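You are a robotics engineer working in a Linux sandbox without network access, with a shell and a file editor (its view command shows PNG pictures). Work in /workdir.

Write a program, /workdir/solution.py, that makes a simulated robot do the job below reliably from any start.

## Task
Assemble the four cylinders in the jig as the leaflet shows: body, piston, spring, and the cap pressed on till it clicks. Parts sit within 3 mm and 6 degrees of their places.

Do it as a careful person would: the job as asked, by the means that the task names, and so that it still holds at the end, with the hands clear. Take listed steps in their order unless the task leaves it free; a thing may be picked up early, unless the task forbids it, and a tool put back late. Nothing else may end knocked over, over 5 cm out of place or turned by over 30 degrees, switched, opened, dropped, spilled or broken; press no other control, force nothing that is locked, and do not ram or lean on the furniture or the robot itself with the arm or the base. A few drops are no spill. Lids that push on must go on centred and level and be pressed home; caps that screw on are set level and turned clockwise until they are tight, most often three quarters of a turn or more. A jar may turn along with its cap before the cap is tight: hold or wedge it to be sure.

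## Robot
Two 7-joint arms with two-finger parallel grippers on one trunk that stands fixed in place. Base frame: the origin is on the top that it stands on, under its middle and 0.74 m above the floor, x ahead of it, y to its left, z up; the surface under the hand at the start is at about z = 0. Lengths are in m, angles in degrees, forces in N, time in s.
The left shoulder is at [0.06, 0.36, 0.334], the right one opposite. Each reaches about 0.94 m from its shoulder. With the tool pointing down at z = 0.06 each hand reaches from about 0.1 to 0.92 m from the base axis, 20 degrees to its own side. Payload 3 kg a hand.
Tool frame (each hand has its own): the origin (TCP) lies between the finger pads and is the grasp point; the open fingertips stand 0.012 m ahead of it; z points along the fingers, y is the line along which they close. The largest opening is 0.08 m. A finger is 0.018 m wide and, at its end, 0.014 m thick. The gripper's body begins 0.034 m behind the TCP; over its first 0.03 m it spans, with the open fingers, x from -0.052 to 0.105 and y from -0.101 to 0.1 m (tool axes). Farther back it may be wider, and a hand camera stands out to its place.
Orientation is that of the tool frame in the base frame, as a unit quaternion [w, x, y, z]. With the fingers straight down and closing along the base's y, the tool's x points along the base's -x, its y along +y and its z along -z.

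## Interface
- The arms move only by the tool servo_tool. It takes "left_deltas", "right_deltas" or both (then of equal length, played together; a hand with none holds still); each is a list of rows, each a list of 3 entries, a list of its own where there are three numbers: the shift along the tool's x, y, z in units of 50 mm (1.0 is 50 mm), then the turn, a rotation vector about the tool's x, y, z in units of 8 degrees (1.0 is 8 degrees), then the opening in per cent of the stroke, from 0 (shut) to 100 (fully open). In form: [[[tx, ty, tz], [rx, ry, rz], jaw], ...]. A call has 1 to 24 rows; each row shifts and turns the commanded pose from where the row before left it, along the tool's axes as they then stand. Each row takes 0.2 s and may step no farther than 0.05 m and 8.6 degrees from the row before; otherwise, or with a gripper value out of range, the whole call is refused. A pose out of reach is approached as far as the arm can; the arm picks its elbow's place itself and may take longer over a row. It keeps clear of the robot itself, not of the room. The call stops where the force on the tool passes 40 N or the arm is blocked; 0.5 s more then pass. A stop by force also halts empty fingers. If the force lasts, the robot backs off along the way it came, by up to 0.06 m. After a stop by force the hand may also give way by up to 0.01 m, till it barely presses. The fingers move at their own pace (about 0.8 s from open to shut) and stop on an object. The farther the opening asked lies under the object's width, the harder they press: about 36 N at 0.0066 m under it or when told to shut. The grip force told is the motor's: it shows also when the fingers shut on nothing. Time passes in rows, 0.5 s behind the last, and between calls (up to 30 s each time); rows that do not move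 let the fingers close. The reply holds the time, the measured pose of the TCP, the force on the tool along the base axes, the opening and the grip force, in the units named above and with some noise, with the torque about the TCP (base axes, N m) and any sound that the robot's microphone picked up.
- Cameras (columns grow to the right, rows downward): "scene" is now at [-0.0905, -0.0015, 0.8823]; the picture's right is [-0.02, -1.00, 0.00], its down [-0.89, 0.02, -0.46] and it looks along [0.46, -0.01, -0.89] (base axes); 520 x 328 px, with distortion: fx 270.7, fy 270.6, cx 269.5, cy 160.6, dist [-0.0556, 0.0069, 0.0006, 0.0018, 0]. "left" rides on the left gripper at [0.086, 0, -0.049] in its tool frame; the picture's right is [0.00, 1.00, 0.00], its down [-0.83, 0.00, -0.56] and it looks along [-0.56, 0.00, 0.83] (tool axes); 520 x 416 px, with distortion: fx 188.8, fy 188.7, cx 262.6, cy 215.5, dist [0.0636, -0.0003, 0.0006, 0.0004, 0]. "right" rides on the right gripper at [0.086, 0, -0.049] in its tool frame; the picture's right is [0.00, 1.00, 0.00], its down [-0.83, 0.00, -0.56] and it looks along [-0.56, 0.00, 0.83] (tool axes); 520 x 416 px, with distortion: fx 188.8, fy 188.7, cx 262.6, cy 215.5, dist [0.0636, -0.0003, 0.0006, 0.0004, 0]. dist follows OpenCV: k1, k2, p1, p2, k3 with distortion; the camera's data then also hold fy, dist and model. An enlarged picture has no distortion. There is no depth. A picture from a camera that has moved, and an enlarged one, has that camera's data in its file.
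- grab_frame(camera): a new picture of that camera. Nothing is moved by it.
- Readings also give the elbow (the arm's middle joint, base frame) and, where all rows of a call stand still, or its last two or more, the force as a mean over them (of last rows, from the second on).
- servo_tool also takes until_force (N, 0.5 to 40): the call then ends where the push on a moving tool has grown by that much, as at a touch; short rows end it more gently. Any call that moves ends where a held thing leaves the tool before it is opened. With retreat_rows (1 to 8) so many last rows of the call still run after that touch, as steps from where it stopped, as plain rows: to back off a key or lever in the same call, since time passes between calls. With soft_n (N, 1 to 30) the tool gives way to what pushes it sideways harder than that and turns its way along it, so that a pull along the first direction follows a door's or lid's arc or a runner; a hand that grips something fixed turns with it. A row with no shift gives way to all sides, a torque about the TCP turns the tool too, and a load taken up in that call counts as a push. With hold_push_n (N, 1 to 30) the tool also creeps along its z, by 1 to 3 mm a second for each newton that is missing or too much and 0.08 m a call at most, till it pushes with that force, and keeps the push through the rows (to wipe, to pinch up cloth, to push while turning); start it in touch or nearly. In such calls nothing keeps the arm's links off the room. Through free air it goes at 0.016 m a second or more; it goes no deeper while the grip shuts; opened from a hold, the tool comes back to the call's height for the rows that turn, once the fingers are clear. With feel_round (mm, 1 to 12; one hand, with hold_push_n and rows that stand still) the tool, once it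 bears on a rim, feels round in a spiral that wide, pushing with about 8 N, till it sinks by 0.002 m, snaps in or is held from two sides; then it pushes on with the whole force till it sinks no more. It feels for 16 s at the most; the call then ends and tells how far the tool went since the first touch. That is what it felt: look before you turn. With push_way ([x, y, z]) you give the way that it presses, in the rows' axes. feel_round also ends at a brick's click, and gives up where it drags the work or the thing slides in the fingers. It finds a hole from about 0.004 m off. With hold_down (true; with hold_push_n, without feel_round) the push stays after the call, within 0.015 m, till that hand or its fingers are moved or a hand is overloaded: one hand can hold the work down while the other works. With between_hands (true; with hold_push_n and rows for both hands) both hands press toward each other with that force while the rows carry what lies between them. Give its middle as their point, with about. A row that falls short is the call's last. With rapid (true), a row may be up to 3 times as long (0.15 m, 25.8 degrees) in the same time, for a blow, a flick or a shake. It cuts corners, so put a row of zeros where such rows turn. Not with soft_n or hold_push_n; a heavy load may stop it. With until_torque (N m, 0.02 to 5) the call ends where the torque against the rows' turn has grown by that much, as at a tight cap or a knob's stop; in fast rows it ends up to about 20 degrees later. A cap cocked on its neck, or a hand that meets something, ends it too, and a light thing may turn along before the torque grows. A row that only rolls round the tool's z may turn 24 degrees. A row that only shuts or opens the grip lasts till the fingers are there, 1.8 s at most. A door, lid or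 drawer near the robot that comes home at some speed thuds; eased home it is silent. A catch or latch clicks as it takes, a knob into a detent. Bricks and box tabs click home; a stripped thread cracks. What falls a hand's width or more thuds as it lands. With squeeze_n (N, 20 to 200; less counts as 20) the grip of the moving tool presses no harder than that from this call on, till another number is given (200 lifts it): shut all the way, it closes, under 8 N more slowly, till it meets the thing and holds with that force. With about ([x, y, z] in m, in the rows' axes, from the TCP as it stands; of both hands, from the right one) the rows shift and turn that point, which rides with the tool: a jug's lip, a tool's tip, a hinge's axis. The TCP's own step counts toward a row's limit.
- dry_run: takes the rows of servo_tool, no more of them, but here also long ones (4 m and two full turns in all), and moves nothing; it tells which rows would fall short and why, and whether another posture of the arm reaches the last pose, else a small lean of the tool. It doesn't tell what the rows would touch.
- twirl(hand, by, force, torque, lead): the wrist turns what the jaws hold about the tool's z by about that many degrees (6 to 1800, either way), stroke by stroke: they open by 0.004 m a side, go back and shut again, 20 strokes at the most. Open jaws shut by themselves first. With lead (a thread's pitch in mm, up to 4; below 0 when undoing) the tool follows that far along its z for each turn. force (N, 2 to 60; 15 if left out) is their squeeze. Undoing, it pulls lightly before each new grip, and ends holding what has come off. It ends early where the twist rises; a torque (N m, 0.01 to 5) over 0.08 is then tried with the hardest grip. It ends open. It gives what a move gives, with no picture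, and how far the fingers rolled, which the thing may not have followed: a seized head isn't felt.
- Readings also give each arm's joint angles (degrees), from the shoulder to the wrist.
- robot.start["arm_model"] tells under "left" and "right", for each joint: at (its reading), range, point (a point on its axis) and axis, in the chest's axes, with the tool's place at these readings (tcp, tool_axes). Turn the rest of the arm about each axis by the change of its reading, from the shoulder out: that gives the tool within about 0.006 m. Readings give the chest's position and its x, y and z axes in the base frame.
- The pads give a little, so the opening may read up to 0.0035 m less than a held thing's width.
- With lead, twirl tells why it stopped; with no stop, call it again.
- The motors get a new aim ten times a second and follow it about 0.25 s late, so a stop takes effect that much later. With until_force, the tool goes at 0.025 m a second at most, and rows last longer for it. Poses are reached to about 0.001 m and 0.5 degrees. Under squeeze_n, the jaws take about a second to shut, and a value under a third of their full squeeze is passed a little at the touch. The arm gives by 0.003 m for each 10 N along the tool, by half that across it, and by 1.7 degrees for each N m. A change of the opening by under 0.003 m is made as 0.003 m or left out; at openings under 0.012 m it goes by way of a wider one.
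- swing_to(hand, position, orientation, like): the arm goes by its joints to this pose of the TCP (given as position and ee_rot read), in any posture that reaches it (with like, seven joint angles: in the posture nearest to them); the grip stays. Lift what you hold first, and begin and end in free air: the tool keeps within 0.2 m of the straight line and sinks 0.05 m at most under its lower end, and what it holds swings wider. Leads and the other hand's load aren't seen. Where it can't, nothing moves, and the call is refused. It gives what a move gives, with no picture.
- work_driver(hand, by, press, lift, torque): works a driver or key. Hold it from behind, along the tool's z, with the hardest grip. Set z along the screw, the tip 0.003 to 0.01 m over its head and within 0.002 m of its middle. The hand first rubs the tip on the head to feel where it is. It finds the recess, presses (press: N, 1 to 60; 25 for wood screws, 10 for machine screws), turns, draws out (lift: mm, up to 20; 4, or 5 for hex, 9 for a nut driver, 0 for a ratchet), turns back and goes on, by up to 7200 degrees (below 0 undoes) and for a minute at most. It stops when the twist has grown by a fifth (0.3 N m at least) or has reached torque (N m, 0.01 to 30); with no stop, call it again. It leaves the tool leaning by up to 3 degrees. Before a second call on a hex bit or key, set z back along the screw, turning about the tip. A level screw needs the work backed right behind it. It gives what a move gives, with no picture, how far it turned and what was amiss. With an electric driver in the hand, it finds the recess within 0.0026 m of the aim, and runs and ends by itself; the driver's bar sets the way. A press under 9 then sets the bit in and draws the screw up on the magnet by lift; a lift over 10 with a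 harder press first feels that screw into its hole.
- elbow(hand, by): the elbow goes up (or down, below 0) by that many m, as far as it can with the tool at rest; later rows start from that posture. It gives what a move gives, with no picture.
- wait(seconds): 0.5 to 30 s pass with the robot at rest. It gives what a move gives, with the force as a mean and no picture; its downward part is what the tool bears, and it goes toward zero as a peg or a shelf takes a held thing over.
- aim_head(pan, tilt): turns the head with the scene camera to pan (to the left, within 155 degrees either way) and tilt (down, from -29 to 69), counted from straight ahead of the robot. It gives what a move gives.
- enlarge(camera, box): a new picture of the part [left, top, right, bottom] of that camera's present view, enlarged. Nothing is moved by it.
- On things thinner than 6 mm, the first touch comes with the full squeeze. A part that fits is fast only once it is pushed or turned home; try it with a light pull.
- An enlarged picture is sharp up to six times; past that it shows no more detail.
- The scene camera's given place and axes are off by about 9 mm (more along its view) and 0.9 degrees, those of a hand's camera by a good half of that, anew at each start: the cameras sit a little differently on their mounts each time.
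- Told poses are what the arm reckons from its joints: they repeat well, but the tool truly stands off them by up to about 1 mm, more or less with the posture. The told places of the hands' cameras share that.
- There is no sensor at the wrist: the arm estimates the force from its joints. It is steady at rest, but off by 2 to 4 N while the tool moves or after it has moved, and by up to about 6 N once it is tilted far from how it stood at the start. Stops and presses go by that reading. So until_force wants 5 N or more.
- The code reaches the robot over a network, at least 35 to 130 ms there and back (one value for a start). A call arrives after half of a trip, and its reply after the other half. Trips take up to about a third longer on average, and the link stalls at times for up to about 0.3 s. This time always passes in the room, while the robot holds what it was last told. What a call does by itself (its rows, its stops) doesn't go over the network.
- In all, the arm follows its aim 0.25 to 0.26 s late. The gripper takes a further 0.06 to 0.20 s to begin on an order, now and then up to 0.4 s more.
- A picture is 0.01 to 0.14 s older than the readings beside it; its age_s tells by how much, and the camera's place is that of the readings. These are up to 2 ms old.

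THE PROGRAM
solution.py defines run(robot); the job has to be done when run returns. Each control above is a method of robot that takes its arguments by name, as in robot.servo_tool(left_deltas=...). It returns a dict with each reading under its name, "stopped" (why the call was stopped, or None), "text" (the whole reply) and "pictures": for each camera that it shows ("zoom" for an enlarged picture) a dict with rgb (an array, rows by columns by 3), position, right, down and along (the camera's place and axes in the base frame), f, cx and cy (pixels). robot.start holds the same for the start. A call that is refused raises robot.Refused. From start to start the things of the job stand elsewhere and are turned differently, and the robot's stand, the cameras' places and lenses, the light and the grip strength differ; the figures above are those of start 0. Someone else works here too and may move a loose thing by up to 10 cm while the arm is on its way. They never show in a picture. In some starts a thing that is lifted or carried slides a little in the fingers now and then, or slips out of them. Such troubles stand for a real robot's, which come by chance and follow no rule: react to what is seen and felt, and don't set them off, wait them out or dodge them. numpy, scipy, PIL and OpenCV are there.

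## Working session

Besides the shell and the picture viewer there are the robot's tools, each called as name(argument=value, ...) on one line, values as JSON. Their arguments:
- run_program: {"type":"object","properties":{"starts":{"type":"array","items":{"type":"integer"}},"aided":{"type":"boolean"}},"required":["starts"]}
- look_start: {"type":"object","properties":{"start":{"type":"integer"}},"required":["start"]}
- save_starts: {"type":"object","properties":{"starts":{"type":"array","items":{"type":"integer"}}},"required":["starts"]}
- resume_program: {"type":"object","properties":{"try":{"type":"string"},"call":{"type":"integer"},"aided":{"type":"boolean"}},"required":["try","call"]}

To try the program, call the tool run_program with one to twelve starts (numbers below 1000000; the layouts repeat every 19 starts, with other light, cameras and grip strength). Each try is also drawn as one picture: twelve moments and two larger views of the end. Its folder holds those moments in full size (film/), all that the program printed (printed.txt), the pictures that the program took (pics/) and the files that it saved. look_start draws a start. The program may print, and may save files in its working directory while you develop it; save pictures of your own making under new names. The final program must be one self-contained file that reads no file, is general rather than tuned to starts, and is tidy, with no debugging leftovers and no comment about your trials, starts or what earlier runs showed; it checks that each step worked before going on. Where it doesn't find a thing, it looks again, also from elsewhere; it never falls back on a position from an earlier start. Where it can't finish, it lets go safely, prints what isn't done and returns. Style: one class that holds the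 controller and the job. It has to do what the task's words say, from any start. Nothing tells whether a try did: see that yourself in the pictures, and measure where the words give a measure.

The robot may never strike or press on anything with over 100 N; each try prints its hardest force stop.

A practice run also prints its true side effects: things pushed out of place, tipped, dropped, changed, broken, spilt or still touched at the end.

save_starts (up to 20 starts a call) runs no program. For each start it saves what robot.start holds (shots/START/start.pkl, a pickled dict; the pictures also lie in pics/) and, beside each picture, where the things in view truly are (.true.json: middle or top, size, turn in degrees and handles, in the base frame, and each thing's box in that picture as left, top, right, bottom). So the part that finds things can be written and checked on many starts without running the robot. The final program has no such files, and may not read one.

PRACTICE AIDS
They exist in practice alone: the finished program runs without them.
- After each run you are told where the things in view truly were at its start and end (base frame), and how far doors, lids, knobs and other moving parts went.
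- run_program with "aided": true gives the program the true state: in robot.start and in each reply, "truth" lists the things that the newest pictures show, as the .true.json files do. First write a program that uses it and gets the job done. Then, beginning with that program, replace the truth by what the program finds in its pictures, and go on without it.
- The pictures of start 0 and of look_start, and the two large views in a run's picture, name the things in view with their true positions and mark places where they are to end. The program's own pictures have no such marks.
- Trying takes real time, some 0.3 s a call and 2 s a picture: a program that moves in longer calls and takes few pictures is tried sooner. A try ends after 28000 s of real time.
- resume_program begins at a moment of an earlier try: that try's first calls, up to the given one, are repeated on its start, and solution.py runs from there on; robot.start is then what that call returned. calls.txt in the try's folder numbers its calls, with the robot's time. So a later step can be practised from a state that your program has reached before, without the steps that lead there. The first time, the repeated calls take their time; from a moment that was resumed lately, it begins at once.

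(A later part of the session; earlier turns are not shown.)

```bash
cd /workdir && cat src/60_handle.py
```

```text
    # ---------------------------------------------------------------- handling

    def crowding(self, place, axes, fingers):
        """A cost for how far the fingers reach into what stands about, and for how near the hand comes to it."""
        points = place + fingers @ axes.T
        into = np.clip(self.heights[map_cells(points)] - points[:, 2], 0, 0.02)
        return 500 * into.max() + 3000 * into.mean() + 400 * max(0.006 - self.tool_room(place, axes, self.hand_skin), 0)

    def plan(self, options, opening, taken=None, most_strain=np.inf):
        """The best of some poses (cost, hand, place, axes) low over the bench, as (hand, place, axes, joints), or None."""
        def fingers(place, axes):
            return finger_skin(opening, opening_for(taken, place, axes) if taken else 0.0)

        approach = APPROACH if taken else 0.0
        options = [(cost + self.crowding(place, axes, fingers(place, axes)) + 0.6 * self.is_parked(hand), hand, place, axes)
                   for cost, hand, place, axes in options]
        for hand, place, axes, joints in itertools.islice(self.easiest(options), 200):
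            if self.strain(hand, joints) < most_strain and self.arm_room(hand, joints) > 0:
                hover = self.hover_over(hand, place - approach * axes[:, 2], axes, joints)
                if hover and self.route(hand, PARKED, hover[2]):
                    return hand, place, axes, joints
        return None

    def hover_over(self, hand, place, axes, joints):
        """The lowest clear pose over this one from which there is a way up, as (place, axes, joints), or None."""
        for rise in (0.02, 0.035, 0.05, 0.07, 0.1, 0.14):
            path = self.follow(hand, joints, [(place + UP * rise, axes)])
            if path and self.is_clear(hand, path[-1:], 0.01) and self.lane(hand, path[-1], 0.15, 0):
                return place + UP * rise, axes, path[-1]
        return None

    def come_over(self, hand, place, axes, joints):
        hover = self.hover_over(hand, place, axes, joints)
        return hover is not None and self.travel(hand, *hover)

    def lower(self, hand, place, axes, stretch):
        """Goes down to a pose, feeling its way over the last stretch; returns by how much it stayed above."""
        if self.pose(hand)[0][2] < (place + stretch)[2] or self.glide(hand, place + stretch, axes, step=0.005, until_force=10):
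            self.glide(hand, place, axes, step=0.00125, until_force=6)
        return self.pose(hand)[0][2] - place[2]

    def rise(self, hand, by):
        self.glide(hand, self.pose(hand)[0] + UP * by, step=0.012)

    def holds(self, hand):
        held = self.held[hand]
        return held is not None and -0.004 < self.state[f"{hand}_opening"] - held.width < 0.002 + 0.005 * (held.name == "spring")

    def let_go(self, hand):
        self.set_jaw(hand, self.state[f"{hand}_opening"] + 0.012)
        self.held[hand] = None

    def seat_cost(self, hand, seat, tilt):
        """How awkward it is for a hand to work over a seat at this tilt; at worst it sets the part down again."""
        options = [(0, hand, self.seats[seat].place + UP * 0.04, tool_axes(yaw, tilt)) for yaw in range(0, 360, 30)]
        choice = self.plan(options, PRESS_OPENING, most_strain=MOST_STRAIN - 0.5)
        return REGRASP_COST if choice is None else self.strain(hand, choice[3])

    def plan_grasp(self, thing, seat, hands):
        """The grasp that suits both the part's place and its seat, or None; one like those that failed comes last."""
        options = []
        for (cost, place, axes, held), hand in itertools.product(grasps(thing), hands):
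            cost += self.seat_cost(hand, seat, round(righting_tilt(held))) if lean_left(held) < MOST_LEAN else REGRASP_COST
            for failed_hand, failed_place, failed_axes, _ in self.failed_grasps:
                apart, twisted = np.linalg.norm(place - failed_place), 3 - np.trace(axes.T @ failed_axes)
                cost += (failed_hand == hand and apart < 0.035) + 4 * np.exp(-(apart / 0.012) ** 2 - twisted / 0.1)
            options.append((cost, hand, place, axes))
        return self.plan(options, thing.width + JAW_ROOM, taken=thing)

    def pick(self, thing, seat):
        """Tries to take a part up, after a close look at it; returns the hand that tried.

        A part that was swept into the grasp may have tipped on the way, so it is only moved into the open.
        """
        self.parts, self.last_seen = [other for other in self.parts if other is not thing], thing.place
        self.update_map()
        choice = self.plan_grasp(thing, seat, HANDS)
        if choice is None:
            self.doubted.append(thing)
            return min(HANDS, key=self.is_parked)
        hand, _, axes, joints = choice
        self.update_map([thing])
        self.take_turn(hand)
        seen = self.measure(hand, [thing], 0.018, azimuth(-axes[:, 0]), joints)
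        self.update_map()
        exact = seen and self.plan_grasp(seen[0], seat, [hand])
        if exact:
            self.grip(seen[0], *exact)
            if self.holds(hand) and sweep_of(seen[0], *exact[1:3]) > 0.007:
                self.put_down(hand)
        else:
            self.doubted.append(thing)
        if not self.holds(hand):
            self.failed_grasps.append(exact or choice)
            self.update_map([thing])
        return hand

    def grip(self, thing, hand, place, axes, joints):
        """Shuts the fingers on a part, if they get down beside it, and lifts it."""
        approach = -APPROACH * axes[:, 2]
        self.set_jaw(hand, opening_for(thing, place, axes))
        if not self.come_over(hand, place + approach, axes, joints):
            return
        short = self.lower(hand, place, axes, approach)
        if self.state["stopped"]:
            self.rise(hand, 0.001)
        if short < 0.007:
            held = self.held[hand] = as_held(thing, *self.pose(hand))
            held.place[1] -= (held.place + held.axis * held.grip)[1]
            self.set_jaw(hand, 0, squeeze_n=30)
            if not self.holds(hand):
                self.let_go(hand)
        raised = self.pose(hand)[0] + UP * 0.014
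        self.servo(hand, self.rows(hand, [(raised, axes), (raised - 0.025 * axes[:, 2], axes)], 0.01))

    def bare_spots(self, hand):
        """Spots of bare bench around the jig, with room about them and in good reach of both arms: (cost, spot), best first."""
        room = ndimage.distance_transform_edt(self.heights < 0.001)[::8, ::8].ravel() * MAP_CELL
        spots = map_places()[::8, ::8].reshape(-1, 3)
        costs = 5 * np.linalg.norm(spots - self.pose(hand)[0], axis=1) - 80 * np.minimum(room, 0.05) + 20 * (room < 0.025)
        costs += 9 * ((spots[:, 0] < 0.15) | (spots[:, 0] > self.jig[hand][0] + 0.26))
        costs += sum(15 * np.maximum(abs(np.linalg.norm(self.outward(arm, spots), axis=1) - 0.56) - 0.18, 0) for arm in HANDS)
        return [(costs[k] - costs.min(), spots[k]) for k in np.argsort(costs)[:120:2]]

    def put_down(self, hand):
        """Sets the held part on bare bench, as nearly upright as can be; a touch too early rules a spot out.

        One that stays toppled is laid a new way each time, so that the next grasp has another chance.
        """
        held, tilt = self.held[hand], righting_tilt(self.held[hand])
        height = max(setting_height(held, tilt) - 0.001, lowest_tcp(tilt))
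        liked = heading(self.chance.uniform(0, 360)) * 4 * (lean_left(held) > 45)
        for allowed in (0.005, 0.01, 0.02, 0.04):
            choice = self.plan([(cost - liked @ heading(yaw), hand, spot + UP * height, tool_axes(yaw, tilt))
                                for cost, spot in self.bare_spots(hand) for yaw in range(0, 360, 30)], held.width + JAW_ROOM)
            if choice and self.come_over(*choice):
                if self.lower(*choice[:3], UP * 0.012) < allowed or not self.holds(hand):
                    break
                self.heights = with_things(self.heights, [carried(held, *self.pose(hand))])
                self.rise(hand, 0.05)
        else:
            raise RuntimeError(f"there is no room to set a {held.name} down")
        if self.holds(hand):
            self.last_seen = self.pose(hand)[0]
        self.update_map([carried(held, *self.pose(hand))])
        self.let_go(hand)
        self.rise(hand, 0.04)

    # ---------------------------------------------------------------- fitting

    def rigid_stack(self, seat):
        """What shows a clean outline on a seat."""
        return self.stacks[seat][3:] or self.stacks[seat][:2] or [self.seats[seat]]

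    def locate_seat(self, hand, seat, axes, joints):
        """Measures a seat with what stands on it, as this hand reckons; tells whether it was seen."""
        for turn in (0, 90):
            seen = self.measure(hand, self.rigid_stack(seat), 0.006, azimuth(-axes[:, 0]) + turn, joints)
            if seen is not None:
                for thing in [self.seats[seat]] + self.stacks[seat]:
                    thing.place[:2] = seen[0].place[:2]
                return True
        return False

    def line_up(self, hand, seat):
        """Looks how the held part now sits in the fingers; returns where over the seat its foot has to go.

        Across the fingers the part and the seat are taken from one picture, so that the camera's errors cancel.
        """
        place, axes = self.pose(hand)
        thing, below, across = carried(self.held[hand], place, axes), self.rigid_stack(seat), axes[:, 1]
        corners = 0.027 * box_skin(-np.ones(3), np.ones(3), 2)
        view = self.enlarge(hand, np.vstack([middle_of(thing) + corners, below[0].place + corners]))
        fitted = fit_held(view, thing, place, across)
        view.screens = [fitted or thing]
        seen = refine([view], below, np.c_[[across, np.cross(across, UP)], np.zeros((2, 3))])
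        if fitted is None or scorer([view], seen, 0.0004)()[0] < 0.35:
            return self.seats[seat].place
        self.held[hand] = in_tool(fitted, place, axes)
        return self.seats[seat].place + across * (across @ (seen[0].place - below[0].place))

    def upright_over(self, hand, spot, height, axes):
        """The tool pose, nearest to these axes, that holds its part upright with the foot at a height over a spot."""
        held = self.held[hand]
        axes = turned(np.cross(axes @ held.axis, UP)) @ axes
        return np.append(spot[:2], height) - axes @ held.place, axes

    def insert(self, hand, seat):
        """Lowers the held part into its place on a seat; tells whether it went in."""
        held, (entry, home, _) = self.held[hand], STEPS[len(self.stacks[seat])]
        poses = [self.upright_over(hand, self.seats[seat].place, home + 0.002, tool_axes(yaw, righting_tilt(held)))
                 for yaw in range(0, 360, 15)]
        choice = self.plan([(0, hand, *pose) for pose in poses], held.width + JAW_ROOM, most_strain=MOST_STRAIN)
        if choice is None:
            return False
        axes, joints = choice[2:]
        if not self.locate_seat(hand, seat, axes, joints) or not self.holds(hand):
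            return False
        if not self.come_over(hand, *self.upright_over(hand, self.seats[seat].place, entry - 0.015, axes), joints):
            return False
        depth, enough = home - 0.002 * (held.name != "spring"), (entry - home) / 2 + 0.0015
        for offset in [np.zeros(3), *0.0015 * spokes(UP, np.cross(axes[:, 1], UP), 6)[[0, 3, 1, 4, 2, 5]]]:
            if not self.holds(hand):
                return False
            place, axes = self.upright_over(hand, self.line_up(hand, seat) + offset, depth, axes)
            self.glide(hand, np.append(place[:2], self.pose(hand)[0][2]), axes)
            if self.lower(hand, place, axes, UP * (entry - home + 0.006)) > enough and "body" in held.name and self.holds(hand):
                self.stay(hand, hold_push_n=10, feel_round=4, push_way=(-UP @ axes).tolist())
            if self.pose(hand)[0][2] - place[2] < enough:
                return self.holds(hand)
            self.rise(hand, 0.008)
        self.rise(hand, 0.03)
        return False

    def confirm(self, hand, seat):
        """Counts a seat's next part as fitted if the hand, which is over the seat, sees it in its place."""
        stack = self.stacks[seat]
        name, (_, home, score) = self.wanted[seat][len(stack)], STEPS[len(stack)]
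        thing = make_thing(name, np.append(self.seats[seat].place[:2], SPRING_AT_REST if name == "spring" else home))
        self.update_map([thing])
        (place, axes), region = self.pose(hand), middle_of(thing) + 0.033 * box_skin(-np.ones(3), np.ones(3), 2)
        for turn in (0, 60, -60):
            there = not turn or self.go_to_best([(0, hand, place, turned(UP * np.radians(turn)) @ axes)])
            if there and presence(self.enlarge(hand, region), thing, stack[:2]) > score:
                stack.append(thing)
                return

    def leave_on(self, hand, seat):
        self.last_seen = self.seats[seat].place
        self.let_go(hand)
        self.rise(hand, 0.04)
        self.confirm(hand, seat)

    def search_seats(self, hand, name, point):
        """Looks whether a part that was lost near a seat has fallen into its place."""
        self.set_jaw(hand, STROKE)
        for seat in np.argsort([np.linalg.norm((seat.place - point)[:2]) for seat in self.seats]):
            place, due = self.seats[seat].place, self.wanted[seat][len(self.stacks[seat]):][:1]
            if self.missing(name) > 0 and due == [name] and np.linalg.norm((place - point)[:2]) < 0.1:
                if self.go_to_best([(0, hand, place + UP * 0.086, tool_axes(yaw)) for yaw in range(0, 360, 30)]):
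                    self.confirm(hand, seat)

    def press(self, seat):
        """Presses a cap on with the fingertips on both sides of the rod, gently at first, till it clicks."""
        cap, above = self.stacks[seat][-1], UP * (self.stacks[seat][-1].height + 0.025)
        choice = self.plan([(0, hand, cap.place + above, tool_axes(yaw)) for hand in HANDS for yaw in range(0, 360, 15)], PRESS_OPENING)
        if choice is None:
            return
        hand, _, axes, joints = choice
        self.take_turn(hand)
        self.set_jaw(hand, PRESS_OPENING)
        if not self.locate_seat(hand, seat, axes, joints) or not self.come_over(hand, cap.place + above, axes, joints):
            return
        if self.lower(hand, cap.place + above - UP * 0.016, axes, UP * 0.007) < 0.008:
            for _ in range(10):
                if self.state[f"{hand}_ft_force"][2] > (20 if seat in self.clicked else 31):
                    break
                self.glide(hand, self.pose(hand)[0] - UP * 0.0015)
            self.pressed |= self.clicked & {seat}
        self.rise(hand, 0.04)
```

```bash
cd /workdir && cat src/17_grasp.py src/50_search.py
```

```text
def tip_depth(tilt):
    """How far the fingers' lowest corners lie under the TCP."""
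    return 0.012 * np.cos(np.radians(tilt)) + 0.009 * abs(np.sin(np.radians(tilt)))


def lowest_tcp(tilt):
    """How near to the bench the TCP may come at a tilt, for the fingertips, the side block and the camera."""
    sine, cosine = np.sin(np.radians(tilt)), np.cos(np.radians(tilt))
    return max(tip_depth(tilt) + 0.0015, max(0.052 * sine, -0.105 * sine) - 0.034 * cosine + 0.006)


def setting_height(held, tilt):
    """The TCP's height at which a held part touches the bench."""
    return -lowest(carried(held, np.zeros(3), tool_axes(0, tilt)))


def righting_tilt(held):
    """The tool's tilt that holds a part most nearly upright while the hand can still bring it down to the bench."""
    upright = np.degrees(np.arctan2(held.axis[0], -held.axis[2]))
    tilt = np.clip(upright, *TILT_RANGE)
    for farther in np.linspace(tilt, upright, 1 + int(abs(upright - tilt) / 3))[1:]:
        if setting_height(held, farther) < lowest_tcp(farther):
            break
        tilt = farther
    return float(tilt)


def lean_of(axis):
    return np.degrees(np.arccos(np.clip(axis[2], -1, 1)))


def lean_left(held):
    """The angle by which a held part still leans at that tilt."""
    return lean_of(tool_axes(0, righting_tilt(held)) @ held.axis)


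def as_held(thing, place, axes):
    """A part in the frame of a tool that shuts on it here; a spring is counted whichever end up suits best."""
    held = in_tool(thing, place, axes)
    return min(held, make_thing(held.name, held.place + held.axis * held.height, -held.axis), key=lean_left) if thing.name == "spring" else held


def sweep_of(thing, place, axes):
    """How far a finger pushes a part along when the tool shuts on it at this pose."""
    return abs((thing.place + thing.axis * thing.grip - place) @ axes[:, 1])


def opening_for(thing, place, axes):
    return round(thing.width + JAW_ROOM + 2 * sweep_of(thing, place, axes), 3)


def grasps(thing):
    """Tool poses that take a part: (cost, place, axes, part as held).

    One that can't right it may still move it into the open. Out of a corner, one finger sweeps a spring to the middle.
    """
    grip = thing.place + thing.axis * thing.grip
    tips = max(grip[2] - 0.006, lowest(thing) + 0.0015)
    nudges = [(0, 0, 0), (0, 0, 0.004), (-0.003, 0, 0), (0.003, 0, 0)] + [(-0.007, 0, 0), (0.007, 0, 0)] * (not stands(thing))
    sweeps = [(0.007, aside, 0) for aside in (-0.026, -0.014, 0, 0.014, 0.026) if thing.name == "spring"]
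    for turn, tilt, (shift, aside, lift) in [*itertools.product(range(0, 360, 15), (0, -10, -20, 15, 30, 42), nudges),
                                             *itertools.product(range(0, 360, 5), [42], sweeps)]:
        yaw = azimuth(thing.axis) + turn
        place, axes = np.append(grip[:2], tips + tip_depth(tilt) + lift) + heading(yaw) * shift, tool_axes(yaw, tilt)
        askew, off_middle = abs(axes[:, 1] @ thing.axis), abs((grip - place) @ axes[:, 0])
        if (askew < 0.3 or thing.name == "spring") and off_middle < 0.0088:
            held = as_held(thing, place, axes)
            righting = righting_tilt(held)
            fall = max(lowest_tcp(righting) - setting_height(held, righting), 0)
            cost = abs(tilt) / 30 + np.interp(lean_left(held), (22, 54, 100, 180), (0, 8, 9, 20)) + (3 if thing.name == "spring" else 10) * askew * (askew < 0.99) + 600 * fall
            cost += 250 * abs(shift) + (250 if stands(thing) else 600) * lift + 30 * np.sqrt(abs(aside))
            yield cost, place + axes[:, 1] * aside, axes, held

    # ---------------------------------------------------------------- finding the parts

    def update_map(self, more=()):
        self.heights = with_things(self.bench, [*self.parts, *sum(self.stacks, []), *more])

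    def scan(self, hand, spots, height=0.35):
        """Enlarged views of squares of the bench, each with the whole picture from the same stand."""
        self.take_turn(hand)
        self.set_jaw(hand, STROKE)
        tiles = []
        for spot in spots:
            if self.look_down(hand, spot, height, 0):
                tiles.append(self.tile(hand, spot, 0.34 * height))
                tiles[-1].whole = self.frame(hand)
        return tiles

    def tile(self, hand, spot, reach):
        """An enlarged view of a square of the bench, with the stand from which it is taken."""
        tile = self.enlarge(hand, spot + box_skin((-reach, -reach, 0), np.array([reach, reach, 0.01]), 1))
        tile.spot, tile.reach, tile.stand = spot, reach, (hand, *self.pose(hand), self.joints(hand))
        return tile

    def scan_half(self, hand, shift=0.0, height=0.35):
        """Scans that side of the station on which an arm stands."""
        side = 1 if hand == "left" else -1
        spots = [on_jig(self.jig[hand], [ahead + shift, side * (aside + shift), -STRIP_HEIGHT])
                 for k, aside in enumerate((0.06, 0.19, 0.32, 0.44)) for ahead in (-0.07, 0.08, 0.23)[::(-1) ** k]]
        return self.scan(hand, spots, height)

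    def survey(self):
        """Finds the jig, calibrates both hand cameras on it, maps the bench and lists the parts."""
        for hand in HANDS:
            self.park(hand)
        rough = self.find_jig()
        self.heights = fenced(guessed_heights(rough), rough)
        self.bench = np.zeros(MAP_SHAPE, np.float32)
        tiles, hues, labels = [], [], []
        for hand in HANDS:
            self.take_turn(hand)
            labels += self.calibrate(hand, rough)
            half = self.scan_half(hand)
            hues += [bench_hue([tile.whole for tile in half], self.jig[hand])] * len(half)
            tiles += half
        jig = np.mean([self.jig[hand] for hand in HANDS], 0)
        self.bench = fenced(survey_heights([tile.whole for tile in tiles], hues), jig)
        for label in label_middles():
            colour = colour_at(labels, on_jig(jig, [label]))
            piston = "silver piston" if colour == "black" else "black piston"
            self.wanted.append([f"{colour} body", piston, "spring", "cap"])
            self.seats.append(make_thing("seat", on_jig(jig, label + [SEAT_BEHIND_STRIP, 0, 0])))
            self.stacks.append([])
        for name in PARTS:
            self.note_parts(tiles, name)
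        self.bench = with_stock(self.bench, self.parts + self.seats)
        self.tiles, self.stock = tiles, list(self.parts)

    def missing(self, name):
        """How many parts of a kind are neither in the jig nor known on the bench."""
        return sum(self.wanted, []).count(name) - sum(thing.name == name for thing in self.parts + sum(self.stacks, []))

    def is_open(self, thing):
        """Whether a part could be here, with what is known to stand about and what close looks have not borne out."""
        low = ndimage.minimum(self.bench[map_cells(middle_of(thing) + 0.015 * spokes(UP, heading(0), 8))]) < 0.06
        others = self.parts + sum(self.stacks, [])
        doubts = sum(other.name == thing.name and gap(thing, other) < 0.008 for other in self.doubted)
        return low and thing.place[0] > 0.05 and doubts < 3 and all(gap(thing, other) > 0.4 * (thing.width + other.width) + 0.004 for other in others)

    def note_parts(self, tiles, name):
        """Adds the missing parts of a kind that these views show standing; springs may also lie."""
        for tilt in (0, 90) if name == "spring" else [0]:
            if self.missing(name) > 0:
                for _, thing in find_parts(tiles, name, tilt, self.is_open)[:self.missing(name)]:
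                    if name == "spring":
                        thing.place += UP * (self.floor_at(middle_of(thing)) - lowest(thing))
                    self.parts.append(thing)
        self.update_map()

    def floor_at(self, point):
        """The height of the bench, or of the tray or the jig, under a point."""
        if over_plate(self.jig["left"], point):
            return STRIP_HEIGHT
        return min(self.bench[map_cells(point + 0.006 * spokes(UP, heading(0), 8))].min(), TRAY_FLOOR)

    def examine(self, hand, name, point):
        """Lists a part if close views show one near a point, however it stands or lies there."""
        yaw, around = azimuth(self.outward(hand, point)), point + 0.048 * box_skin(-np.ones(3), np.ones(3), 2) * [1, 1, 0.4]
        if name == "spring":
            thing, = self.measure(hand, [make_thing(name, np.append(point[:2], self.floor_at(point)))], 0.018, yaw) or [None]
        else:
            views = [self.enlarge(hand, around) for upward in [UP] + [UP + 0.55 * heading(yaw + way) for way in (-100, 0, 100)]
                     if self.look_down(hand, point, 0.15, yaw, upward=upward)]
            highest = np.clip(self.heights[map_cells(point + 0.02 * spokes(UP, heading(0), 8))].max(), 0.016, 0.06)
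            thing = views and fit_fallen(views, name, point, np.arange(0.002, highest + 0.004, 0.007))
        if thing and all(gap(thing, other) > 0.009 or other.colour != thing.colour for other in self.parts + sum(self.stacks, [])):
            self.parts.append(thing)
            self.update_map()

    def search_lost(self, name, point):
        """Looks for one missing part from the stands of the survey, nearest first, and examines what has changed since."""
        missing, tiles, examined = self.missing(name), list(self.tiles), []
        stock = [thing for thing in self.stock if thing.name == name]
        while tiles and 0 < missing == self.missing(name):
            earlier = tiles.pop(np.argmin([np.linalg.norm(tile.spot - point) + 0.07 * self.is_parked(tile.stand[0]) for tile in tiles]))
            hand = earlier.stand[0]
            self.take_turn(hand)
            self.set_jaw(hand, STROKE)
            if self.travel(*earlier.stand):
                tile = self.tile(hand, earlier.spot, earlier.reach)
                for spot in fresh_spots(tile, earlier, name, self.parts + sum(self.stacks, []), stock)[:3]:
                    if self.missing(name) == missing and sum(np.linalg.norm(spot - other) < 0.02 for other in examined) < 2:
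                        examined.append(spot)
                        self.examine(hand, name, spot)

    def search_all(self):
        """Looks for missing parts all over the station, from other stands than before."""
        shift, height = self.search_stands.pop(0)
        for hand in HANDS:
            if any(self.missing(name) > 0 for name in PARTS):
                tiles = self.scan_half(hand, shift, height)
                for name in PARTS:
                    self.note_parts(tiles, name)

    def measure(self, hand, things, reach, yaw, like=None):
        """Things as they stand now, from a close view straight down; None if they aren't seen within reach."""
        first = things[0]
        if not self.look_down(hand, middle_of(first), 0.16, yaw, like):
            return None
        view = self.enlarge(hand, middle_of(first) + (0.025 + reach) * box_skin(-np.ones(3), np.ones(3), 2) * [1, 1, 0.3])
        return fit_spring(view, first, reach) if first.name == "spring" else fit_rigid(view, things, reach)
```

```bash
cd /workdir && cat src/20_motion.py src/30_travel.py
```

```text
class Assembler:
    """Holds the controller for both arms and the job."""

    def __init__(self, robot):
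        self.robot = robot
        self.state = robot.start
        self.jaw = {hand: 100.0 for hand in HANDS}
        self.mount = {camera: np.zeros(6) for camera in HANDS + ("scene",)}
        self.jig = {}
        self.held = dict.fromkeys(HANDS)
        self.bumps, self.chance = {hand: [] for hand in HANDS}, np.random.default_rng(0)
        self.hand_skin = np.vstack([box_skin(low, high, 0.008) for low, high in HAND_BOXES])
        self.link_skin = 0.07 * unit(box_skin(-np.ones(3), np.ones(3), 0.4))
        self.bench = self.heights = np.full(MAP_SHAPE, 0.18, np.float32)
        self.tiles, self.stock, self.parts, self.doubted, self.failed_grasps = [], [], [], [], []
        self.last_seen, self.search_stands = None, list(SEARCH_STANDS)
        self.seats, self.wanted, self.stacks = [], [], []
        self.clicked, self.pressed = set(), set()
        self.seat_cost = functools.cache(self.seat_cost)
        self.lens = {camera: make_view(robot.start["pictures"][camera]) for camera in self.mount}
        self.arm = {}
        for hand in HANDS:
            model, chest = robot.start["arm_model"][hand], np.array(robot.start["chest position"])
            self.arm[hand] = SimpleNamespace(
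                at=np.radians(model["at"]), range=np.radians(model["range"]), axes=unit(np.array(model["axis"])),
                points=np.array(model["point"]) + chest, tcp=np.array(model["tcp"]) + chest,
                tool=Rotation.from_matrix(np.array(model["tool_axes"]).T).as_matrix())

    # ---------------------------------------------------------------- kinematics

    def pose(self, hand):
        w, x, y, z = self.state[f"{hand}_ee_rot"]
        return np.array(self.state[f"{hand}_position"], float), Rotation.from_quat([x, y, z, w]).as_matrix()

    def joints(self, hand):
        return np.radians(self.state[f"{hand}_joint angles"])

    def shoulder(self, hand):
        return self.arm[hand].points[0]

    def outward(self, hand, point):
        """The level vector from a hand's shoulder to a point."""
        return (np.asarray(point) - self.shoulder(hand)) * [1, 1, 0]

    def chain(self, hand, joints):
        """The tool's place and axes, and each joint's point and axis, at these joint angles."""
        arm = self.arm[hand]
        turn, shift, points, axes = np.eye(3), np.zeros(3), [], []
        for point, axis, angle in zip(arm.points, arm.axes, joints - arm.at):
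            points.append(turn @ point + shift)
            axes.append(turn @ axis)
            step = turned(axes[-1] * angle)
            turn, shift = step @ turn, step @ (shift - points[-1]) + points[-1]
        return turn @ arm.tcp + shift, turn @ arm.tool, np.array(points), np.array(axes)

    def overrun(self, hand, joints, room):
        low, high = self.arm[hand].range.T
        return joints - np.clip(joints, low + room, high - room)

    def solve(self, hand, place, axes, joints):
        """The joint angles nearest to the given ones for a tool pose, or None."""
        for _ in range(20):
            tcp, tool, points, spins = self.chain(hand, joints)
            error = np.r_[place - tcp, 0.3 * tool @ turn_between(tool, axes)]
            if np.linalg.norm(error) < 5e-4:
                return joints
            slope = np.vstack([np.cross(spins, tcp - points).T, 0.3 * spins.T])
            joints = joints + np.linalg.solve(slope.T @ slope + 2e-5 * np.eye(7), slope.T @ error)
        return None

    def strain(self, hand, joints):
        """How awkward postures are: near joint ends, with the elbow swung out or the wrist flipped."""
        over = self.overrun(hand, joints, JOINT_ROOM) / JOINT_ROOM
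        strain = 4 * np.sum(over ** 2, -1) + 1.5 * joints[..., 2] ** 2 + 0.2 * joints[..., 4] ** 2
        return np.where(self.overrun(hand, joints, JOINT_LEAST_ROOM).any(-1), np.inf, strain)

    def postures(self, hand, place, axes):
        """The easiest posture of each kind for a tool pose, as (strain, joints), from a scan of the last joint."""
        tcp, _, points, spins = self.chain(hand, np.zeros(7))
        upper, fore, wrist_to_tcp = points[3] - points[0], points[4] - points[3], tcp - points[4]
        signs = np.round(spins.sum(1))
        q7 = np.tile(np.arange(*self.arm[hand].range[6], 0.03), 2) * signs[6]
        sixth = Rotation.from_matrix(axes) * Rotation.from_euler("z", -q7[:, None])
        back = sixth.inv().apply(points[0] - place + sixth.apply(wrist_to_tcp))
        bend = (np.sum(back ** 2, 1) - upper @ upper - fore @ fore) / (2 * np.linalg.norm(upper) * np.linalg.norm(fore))
        q4 = np.arctan2(upper[0], upper[2]) - np.arctan2(fore[0], fore[2]) + np.arccos(np.clip(bend, -1, 1))
        fourth_back = -Rotation.from_euler("y", -q4[:, None]).apply(upper) - fore
        sine = -back[:, 1] / fourth_back[:, 0]
        q5 = np.arcsin(np.clip(sine, -1, 1))
        q5 = np.where(np.arange(len(q5)) < len(q5) // 2, q5, wrapped(np.pi - q5))
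        q6 = wrapped(np.arctan2(fourth_back[:, 0] * np.cos(q5), fourth_back[:, 2]) - np.arctan2(back[:, 0], back[:, 2]))
        third = (sixth * Rotation.from_euler("YZY", -np.c_[q6, q5, q4])).as_matrix()
        q3 = np.arctan(-third[:, 2, 1] / (third[:, 2, 0] + 1e-12))
        second = third @ Rotation.from_euler("z", -q3[:, None]).as_matrix()
        q1, q2 = np.arctan2(-second[:, 0, 1], second[:, 1, 1]), np.arctan2(-second[:, 2, 0], second[:, 2, 2])
        joints = np.c_[q1, q2, q3, q4, q5, q6, q7] * signs
        strain = np.where((abs(bend) < 0.97) & (abs(sine) < 1), self.strain(hand, joints), np.inf)
        kinds = np.digitize(joints[:, 4], np.radians([-70, 70]))
        best = [np.argmin(np.where(kinds == kind, strain, np.inf)) for kind in np.unique(kinds[np.isfinite(strain)])]
        return [(float(strain[k]), joints[k]) for k in sorted(best, key=lambda k: strain[k])]

    def follow(self, hand, joints, poses, room=0.7 * JOINT_LEAST_ROOM):
        """The postures along straight tool moves through these poses, or None where a joint runs out."""
        start, path = self.chain(hand, joints)[:2], [joints]
        allowed = abs(self.overrun(hand, joints, room))
        for end in poses:
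            for place, axes in between(start, end, 0.04, 15):
                joints = self.solve(hand, place, axes, joints)
                if joints is None or (abs(self.overrun(hand, joints, room)) > allowed).any():
                    return None
                path.append(joints)
            start = end
        return path

    def easiest(self, options, like=None):
        """Poses, given as (cost, hand, place, axes), each with a posture, in the order of cost and strain together."""
        order = itertools.count()
        queue = sorted((cost, next(order), hand, place, axes, None) for cost, hand, place, axes in options)
        while queue:
            cost, _, hand, place, axes, joints = heapq.heappop(queue)
            if joints is not None:
                yield hand, place, axes, joints
                continue
            for strain, joints in self.postures(hand, place, axes):
                change = abs(joints - (self.joints(hand) if like is None else like))
                total = cost + strain + 0.1 * change.max() + 0.3 * change[4]
                heapq.heappush(queue, (total, next(order), hand, place, axes, joints))

    # ---------------------------------------------------------------- motion

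    def trail(self, hand, poses, step):
        """The tool's pose and all the steps from there through these poses."""
        trail = [self.pose(hand)]
        for end in poses:
            trail += between(trail[-1], end, step, 8)
        return trail

    def rows(self, hand, poses, step):
        return [[((place - last) @ last_axes / 0.05).tolist(), (np.degrees(turn_between(last_axes, axes)) / 8).tolist(), self.jaw[hand]]
                for (last, last_axes), (place, axes) in itertools.pairwise(self.trail(hand, poses, step))]

    def take_reply(self, hand, reply):
        """Keeps a move's readings, with any click or loss that it tells of; tells whether the move ran to its end."""
        self.state = reply
        if re.search("heard.*(snap|click)", reply["text"]):
            self.clicked |= {k for k, seat in enumerate(self.seats) if len(self.stacks[k]) >= 3
                             and np.linalg.norm((seat.place - self.pose(hand)[0])[:2]) < 0.02}
        if "left the tool" in str(reply["stopped"]):
            self.last_seen = self.pose(hand)[0]
        return not reply["stopped"] and not re.search("out of reach|leant", reply["text"])

    def servo(self, hand, rows, **options):
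        """Plays rows; tells whether they all ran."""
        return all(self.take_reply(hand, self.robot.servo_tool(**{f"{hand}_deltas": rows[first:first + 24]}, **options))
                   for first in range(0, len(rows), 24))

    def glide(self, hand, place, axes=None, step=0.03, **options):
        axes = self.pose(hand)[1] if axes is None else axes
        return self.servo(hand, self.rows(hand, [(np.asarray(place, float), axes)], step), **options)

    def swing(self, hand, place, axes, joints, splits=2):
        """Goes to a posture by the joints, in two halves if the whole is refused; tells whether it got there."""
        x, y, z, w = Rotation.from_matrix(axes).as_quat()
        try:
            return self.take_reply(hand, self.robot.swing_to(hand=hand, position=[float(v) for v in place],
                                                             orientation=[w, x, y, z], like=np.degrees(joints).tolist()))
        except self.robot.Refused:
            self.state, halfway = dict(self.state, stopped=None), (self.joints(hand) + joints) / 2
        halves = [(*self.chain(hand, halfway)[:2], halfway), (place, axes, joints)]
        return splits > 0 and all(self.swing(hand, *half, splits - 1) for half in halves)

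    def stay(self, hand, **options):
        return self.servo(hand, [[[0, 0, 0], [0, 0, 0], self.jaw[hand]]] * 3, **options)

    def set_jaw(self, hand, opening, **options):
        self.jaw[hand] = float(np.clip(opening / STROKE, 0, 1) * 100)
        self.stay(hand, **options)

    # ---------------------------------------------------------------- travel

    def tool_room(self, place, axes, skin):
        """How far points of the tool stay over the things on the bench and off the arms' feet."""
        points = place + skin @ axes.T
        room = np.min(points[:, 2] - self.heights[map_cells(points)])
        low = points[points[:, 2] < 0.45, :2]
        for hand in HANDS:
            room = min(room, 2 * (np.linalg.norm(low - self.shoulder(hand)[:2], axis=1).min(initial=1) - FOOT_RADIUS))
        return room

    def arm_room(self, hand, joints):
        """How far the elbow, forearm and wrist stay off the bench, the walls and the other arm's foot."""
        points, spins = self.chain(hand, joints)[2:]
        elbow, wrist = points[3], points[4]
        middles = np.array([elbow - 0.05 * spins[3], elbow + 0.05 * spins[3], (elbow + wrist) / 2,
                            wrist - 0.08 * spins[5], wrist, wrist + 0.08 * spins[5], points[6]])
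        skin = (middles[:, None] + self.link_skin).reshape(-1, 3)
        foot = self.shoulder(HANDS[1 - HANDS.index(hand)])[:2]
        return min(np.min(skin[:, 2] - self.heights[map_cells(skin)]),
                   np.linalg.norm(skin[:, :2] - foot, axis=1).min() - FOOT_RADIUS)

    def rooms(self, hand, path):
        """The room of the tool with its load, and that of the arm, at each posture; none where the arm has met something."""
        load = [skin_of(self.held[hand])[::7]] if self.held[hand] else []
        skin = np.vstack([self.hand_skin, finger_skin(self.state[f"{hand}_opening"])] + load)
        for joints in path:
            bumped = any(abs(joints - bump).max() < 0.15 for bump in self.bumps[hand])
            yield self.tool_room(*self.chain(hand, joints)[:2], skin), self.arm_room(hand, joints) - bumped

    def is_clear(self, hand, path, margin):
        return all(tool > margin and arm > 0 for tool, arm in self.rooms(hand, path))

    def gate(self, hand, place, height, radius):
        """A place raised to a height; with a radius, also drawn in to easy reach and kept so far from the arms' feet."""
        outward = self.outward(hand, place)
        place = place - unit(outward) * max(np.linalg.norm(outward) - EASY_REACH, 0) * (radius > 0)
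        outward = min((self.outward(arm, place) for arm in HANDS), key=np.linalg.norm)
        return place + UP * max(height - place[2], 0) + unit(outward) * max(radius - np.linalg.norm(outward), 0)

    def lane(self, hand, joints, height, radius, strict=True):
        """Poses that lead from a posture up and out to its gate, and the posture there; None if there is no way."""
        place, axes = self.chain(hand, joints)[:2]
        for radius, knee in itertools.product(np.unique(np.maximum(radius, (0, 0.28, 0.32, 0.37, 0.42))), (0.045, 0.02, 0.0)):
            poses = [(self.gate(hand, place, min(height, place[2] + knee), 0), axes), (self.gate(hand, place, height, radius), axes)]
            path = self.follow(hand, joints, poses, 0.7 * JOINT_LEAST_ROOM * strict)
            if path and (not strict or self.is_clear(hand, path[1:], 0.0) and self.strain(hand, path[-1]) < 4):
                return poses, path[-1]
        return None

    def route(self, hand, now, joints):
        """A clear way between two postures: poses to leave by, the posture to swing to (or None), poses to end by."""
        goal, drift = self.chain(hand, joints)[:2], 0.2 if joints is PARKED else 0.6

        def suits(poses, margin):
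            path = self.follow(hand, now, poses)
            fits = path and self.strain(hand, path[-1]) < self.strain(hand, joints) + 0.5
            return fits and abs(path[-1] - joints).max() < drift and self.is_clear(hand, path[1:-1], margin)

        if abs(now - joints).max() < 1.3 and suits([goal], 0.008):
            return [goal], None, []
        for height, radius in ((0.11, 0), (0.15, 0), (0.15, 0.26), (0.22, 0.26), (0.3, 0.32), (0.36, 0.37)):
            out = self.lane(hand, now, height, radius) or self.lane(hand, now, height, radius, strict=False)
            back = self.lane(hand, joints, height, radius)
            if out is None or back is None:
                continue
            sweep = np.linspace(out[1], back[1], 2 + int(abs(back[1] - out[1]).max() / 0.12))
            if not self.is_clear(hand, sweep[1:-1], 0.015):
                continue
            across, ending = [self.chain(hand, step)[:2] for step in sweep[1:-1]], back[0][::-1] + [goal]
            if abs(back[1] - out[1]).max() < 1.8 and suits(out[0] + across + ending, 0.0):
                return out[0] + across + ending, None, []
            if height > 0.12:
                return out[0], back[1], ending
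        return None

    def take_route(self, hand, place, axes, joints):
        """Follows a clear way to a pose, if there is one; tells whether the tool is then there, in about that posture."""
        route = self.route(hand, self.joints(hand), joints)
        if route is not None:
            leaving, posture, ending = route
            (ending or leaving)[-1] = (place, axes)
            if self.run_through(hand, leaving) and posture is not None and self.swing_through(hand, *ending[0], posture):
                self.run_through(hand, ending)
        return np.linalg.norm(self.pose(hand)[0] - place) < 0.004 and abs(self.joints(hand) - joints).max() < 0.8

    def travel(self, hand, place, axes, joints):
        """Takes the tool to a pose in that posture, over whatever stands between; at need by way of the parked posture."""
        bumps = len(self.bumps[hand])
        for direct in (True, True, False):
            if not direct and (self.is_parked(hand) or not self.route(hand, PARKED, joints) or not self.withdraw(hand)):
                break
            if self.take_route(hand, place, axes, joints):
                return True
            if len(self.bumps[hand]) > bumps:
                break
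        return False

    def has_bumped(self, hand):
        """Whether the last move met something; that posture is shunned from then on."""
        bumped = re.search("blocked|passed its limit", str(self.state["stopped"]))
        if bumped:
            self.bumps[hand].append(self.joints(hand))
        return bool(bumped)

    def run_through(self, hand, poses):
        """Follows poses; an arm that meets something goes a little way back as it came."""
        trail = self.trail(hand, poses, 0.04)
        if self.servo(hand, self.rows(hand, poses, 0.04)):
            return True
        if self.has_bumped(hand):
            place, axes = self.pose(hand)
            nearest = np.argmin([np.linalg.norm(np.r_[place - step[0], 0.3 * turn_between(axes, step[1])]) for step in trail])
            self.servo(hand, self.rows(hand, trail[max(nearest - 3, 0):max(nearest, 1)][::-1], 0.03))
        return False

    def swing_through(self, hand, place, axes, joints):
        """Swings to a posture; an arm that meets something swings back."""
        start = (*self.pose(hand), self.joints(hand))
        if self.swing(hand, place, axes, joints):
            return True
        if self.has_bumped(hand):
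            self.swing(hand, *start)
        return False

    def ease_off(self, hand):
        """Gets a little out of a tight spot: straight up while low, else by the small swing that leaves most room."""
        (place, axes), now = self.pose(hand), self.joints(hand)
        if place[2] < 0.25 and self.run_through(hand, [(place + UP * 0.05, axes)]):
            return
        ways = unit(self.chance.normal(size=(150, 7)) + 2 * unit(PARKED - now))
        ends = [joints for joints in now + 0.45 * ways if not self.overrun(hand, joints, 0.02).any()]
        merits = [np.minimum(list(self.rooms(hand, np.linspace(now, joints, 4)[1:])), 0.03).sum()
                  + 0.1 * min(self.chain(hand, joints)[0][2], 0.4) - 0.02 * np.linalg.norm(joints - PARKED) for joints in ends]
        for k in np.argsort(merits)[-1:]:
            self.swing_through(hand, *self.chain(hand, ends[k])[:2], ends[k])

    def withdraw(self, hand):
        """Raises an arm over its own foot, out of the other's way and the head camera's; tells whether it is there."""
        for _ in range(10):
            if self.is_parked(hand) or self.take_route(hand, *self.chain(hand, PARKED)[:2], PARKED):
                return True
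            self.ease_off(hand)
        return False

    def go_to_best(self, options, margin=0.01, like=None):
        """Goes to the easiest of some poses that is clear."""
        clear = (choice for choice in self.easiest(options, like) if self.is_clear(choice[0], [choice[3]], margin))
        return any(self.travel(*choice) for choice in itertools.islice(clear, 5))

    def is_parked(self, hand):
        return abs(self.joints(hand) - PARKED).max() < 0.3

    def park(self, hand):
        if not self.withdraw(hand):
            raise RuntimeError(f"the {hand} arm could not be raised out of the way")

    def take_turn(self, hand):
        self.park(HANDS[1 - HANDS.index(hand)])
```

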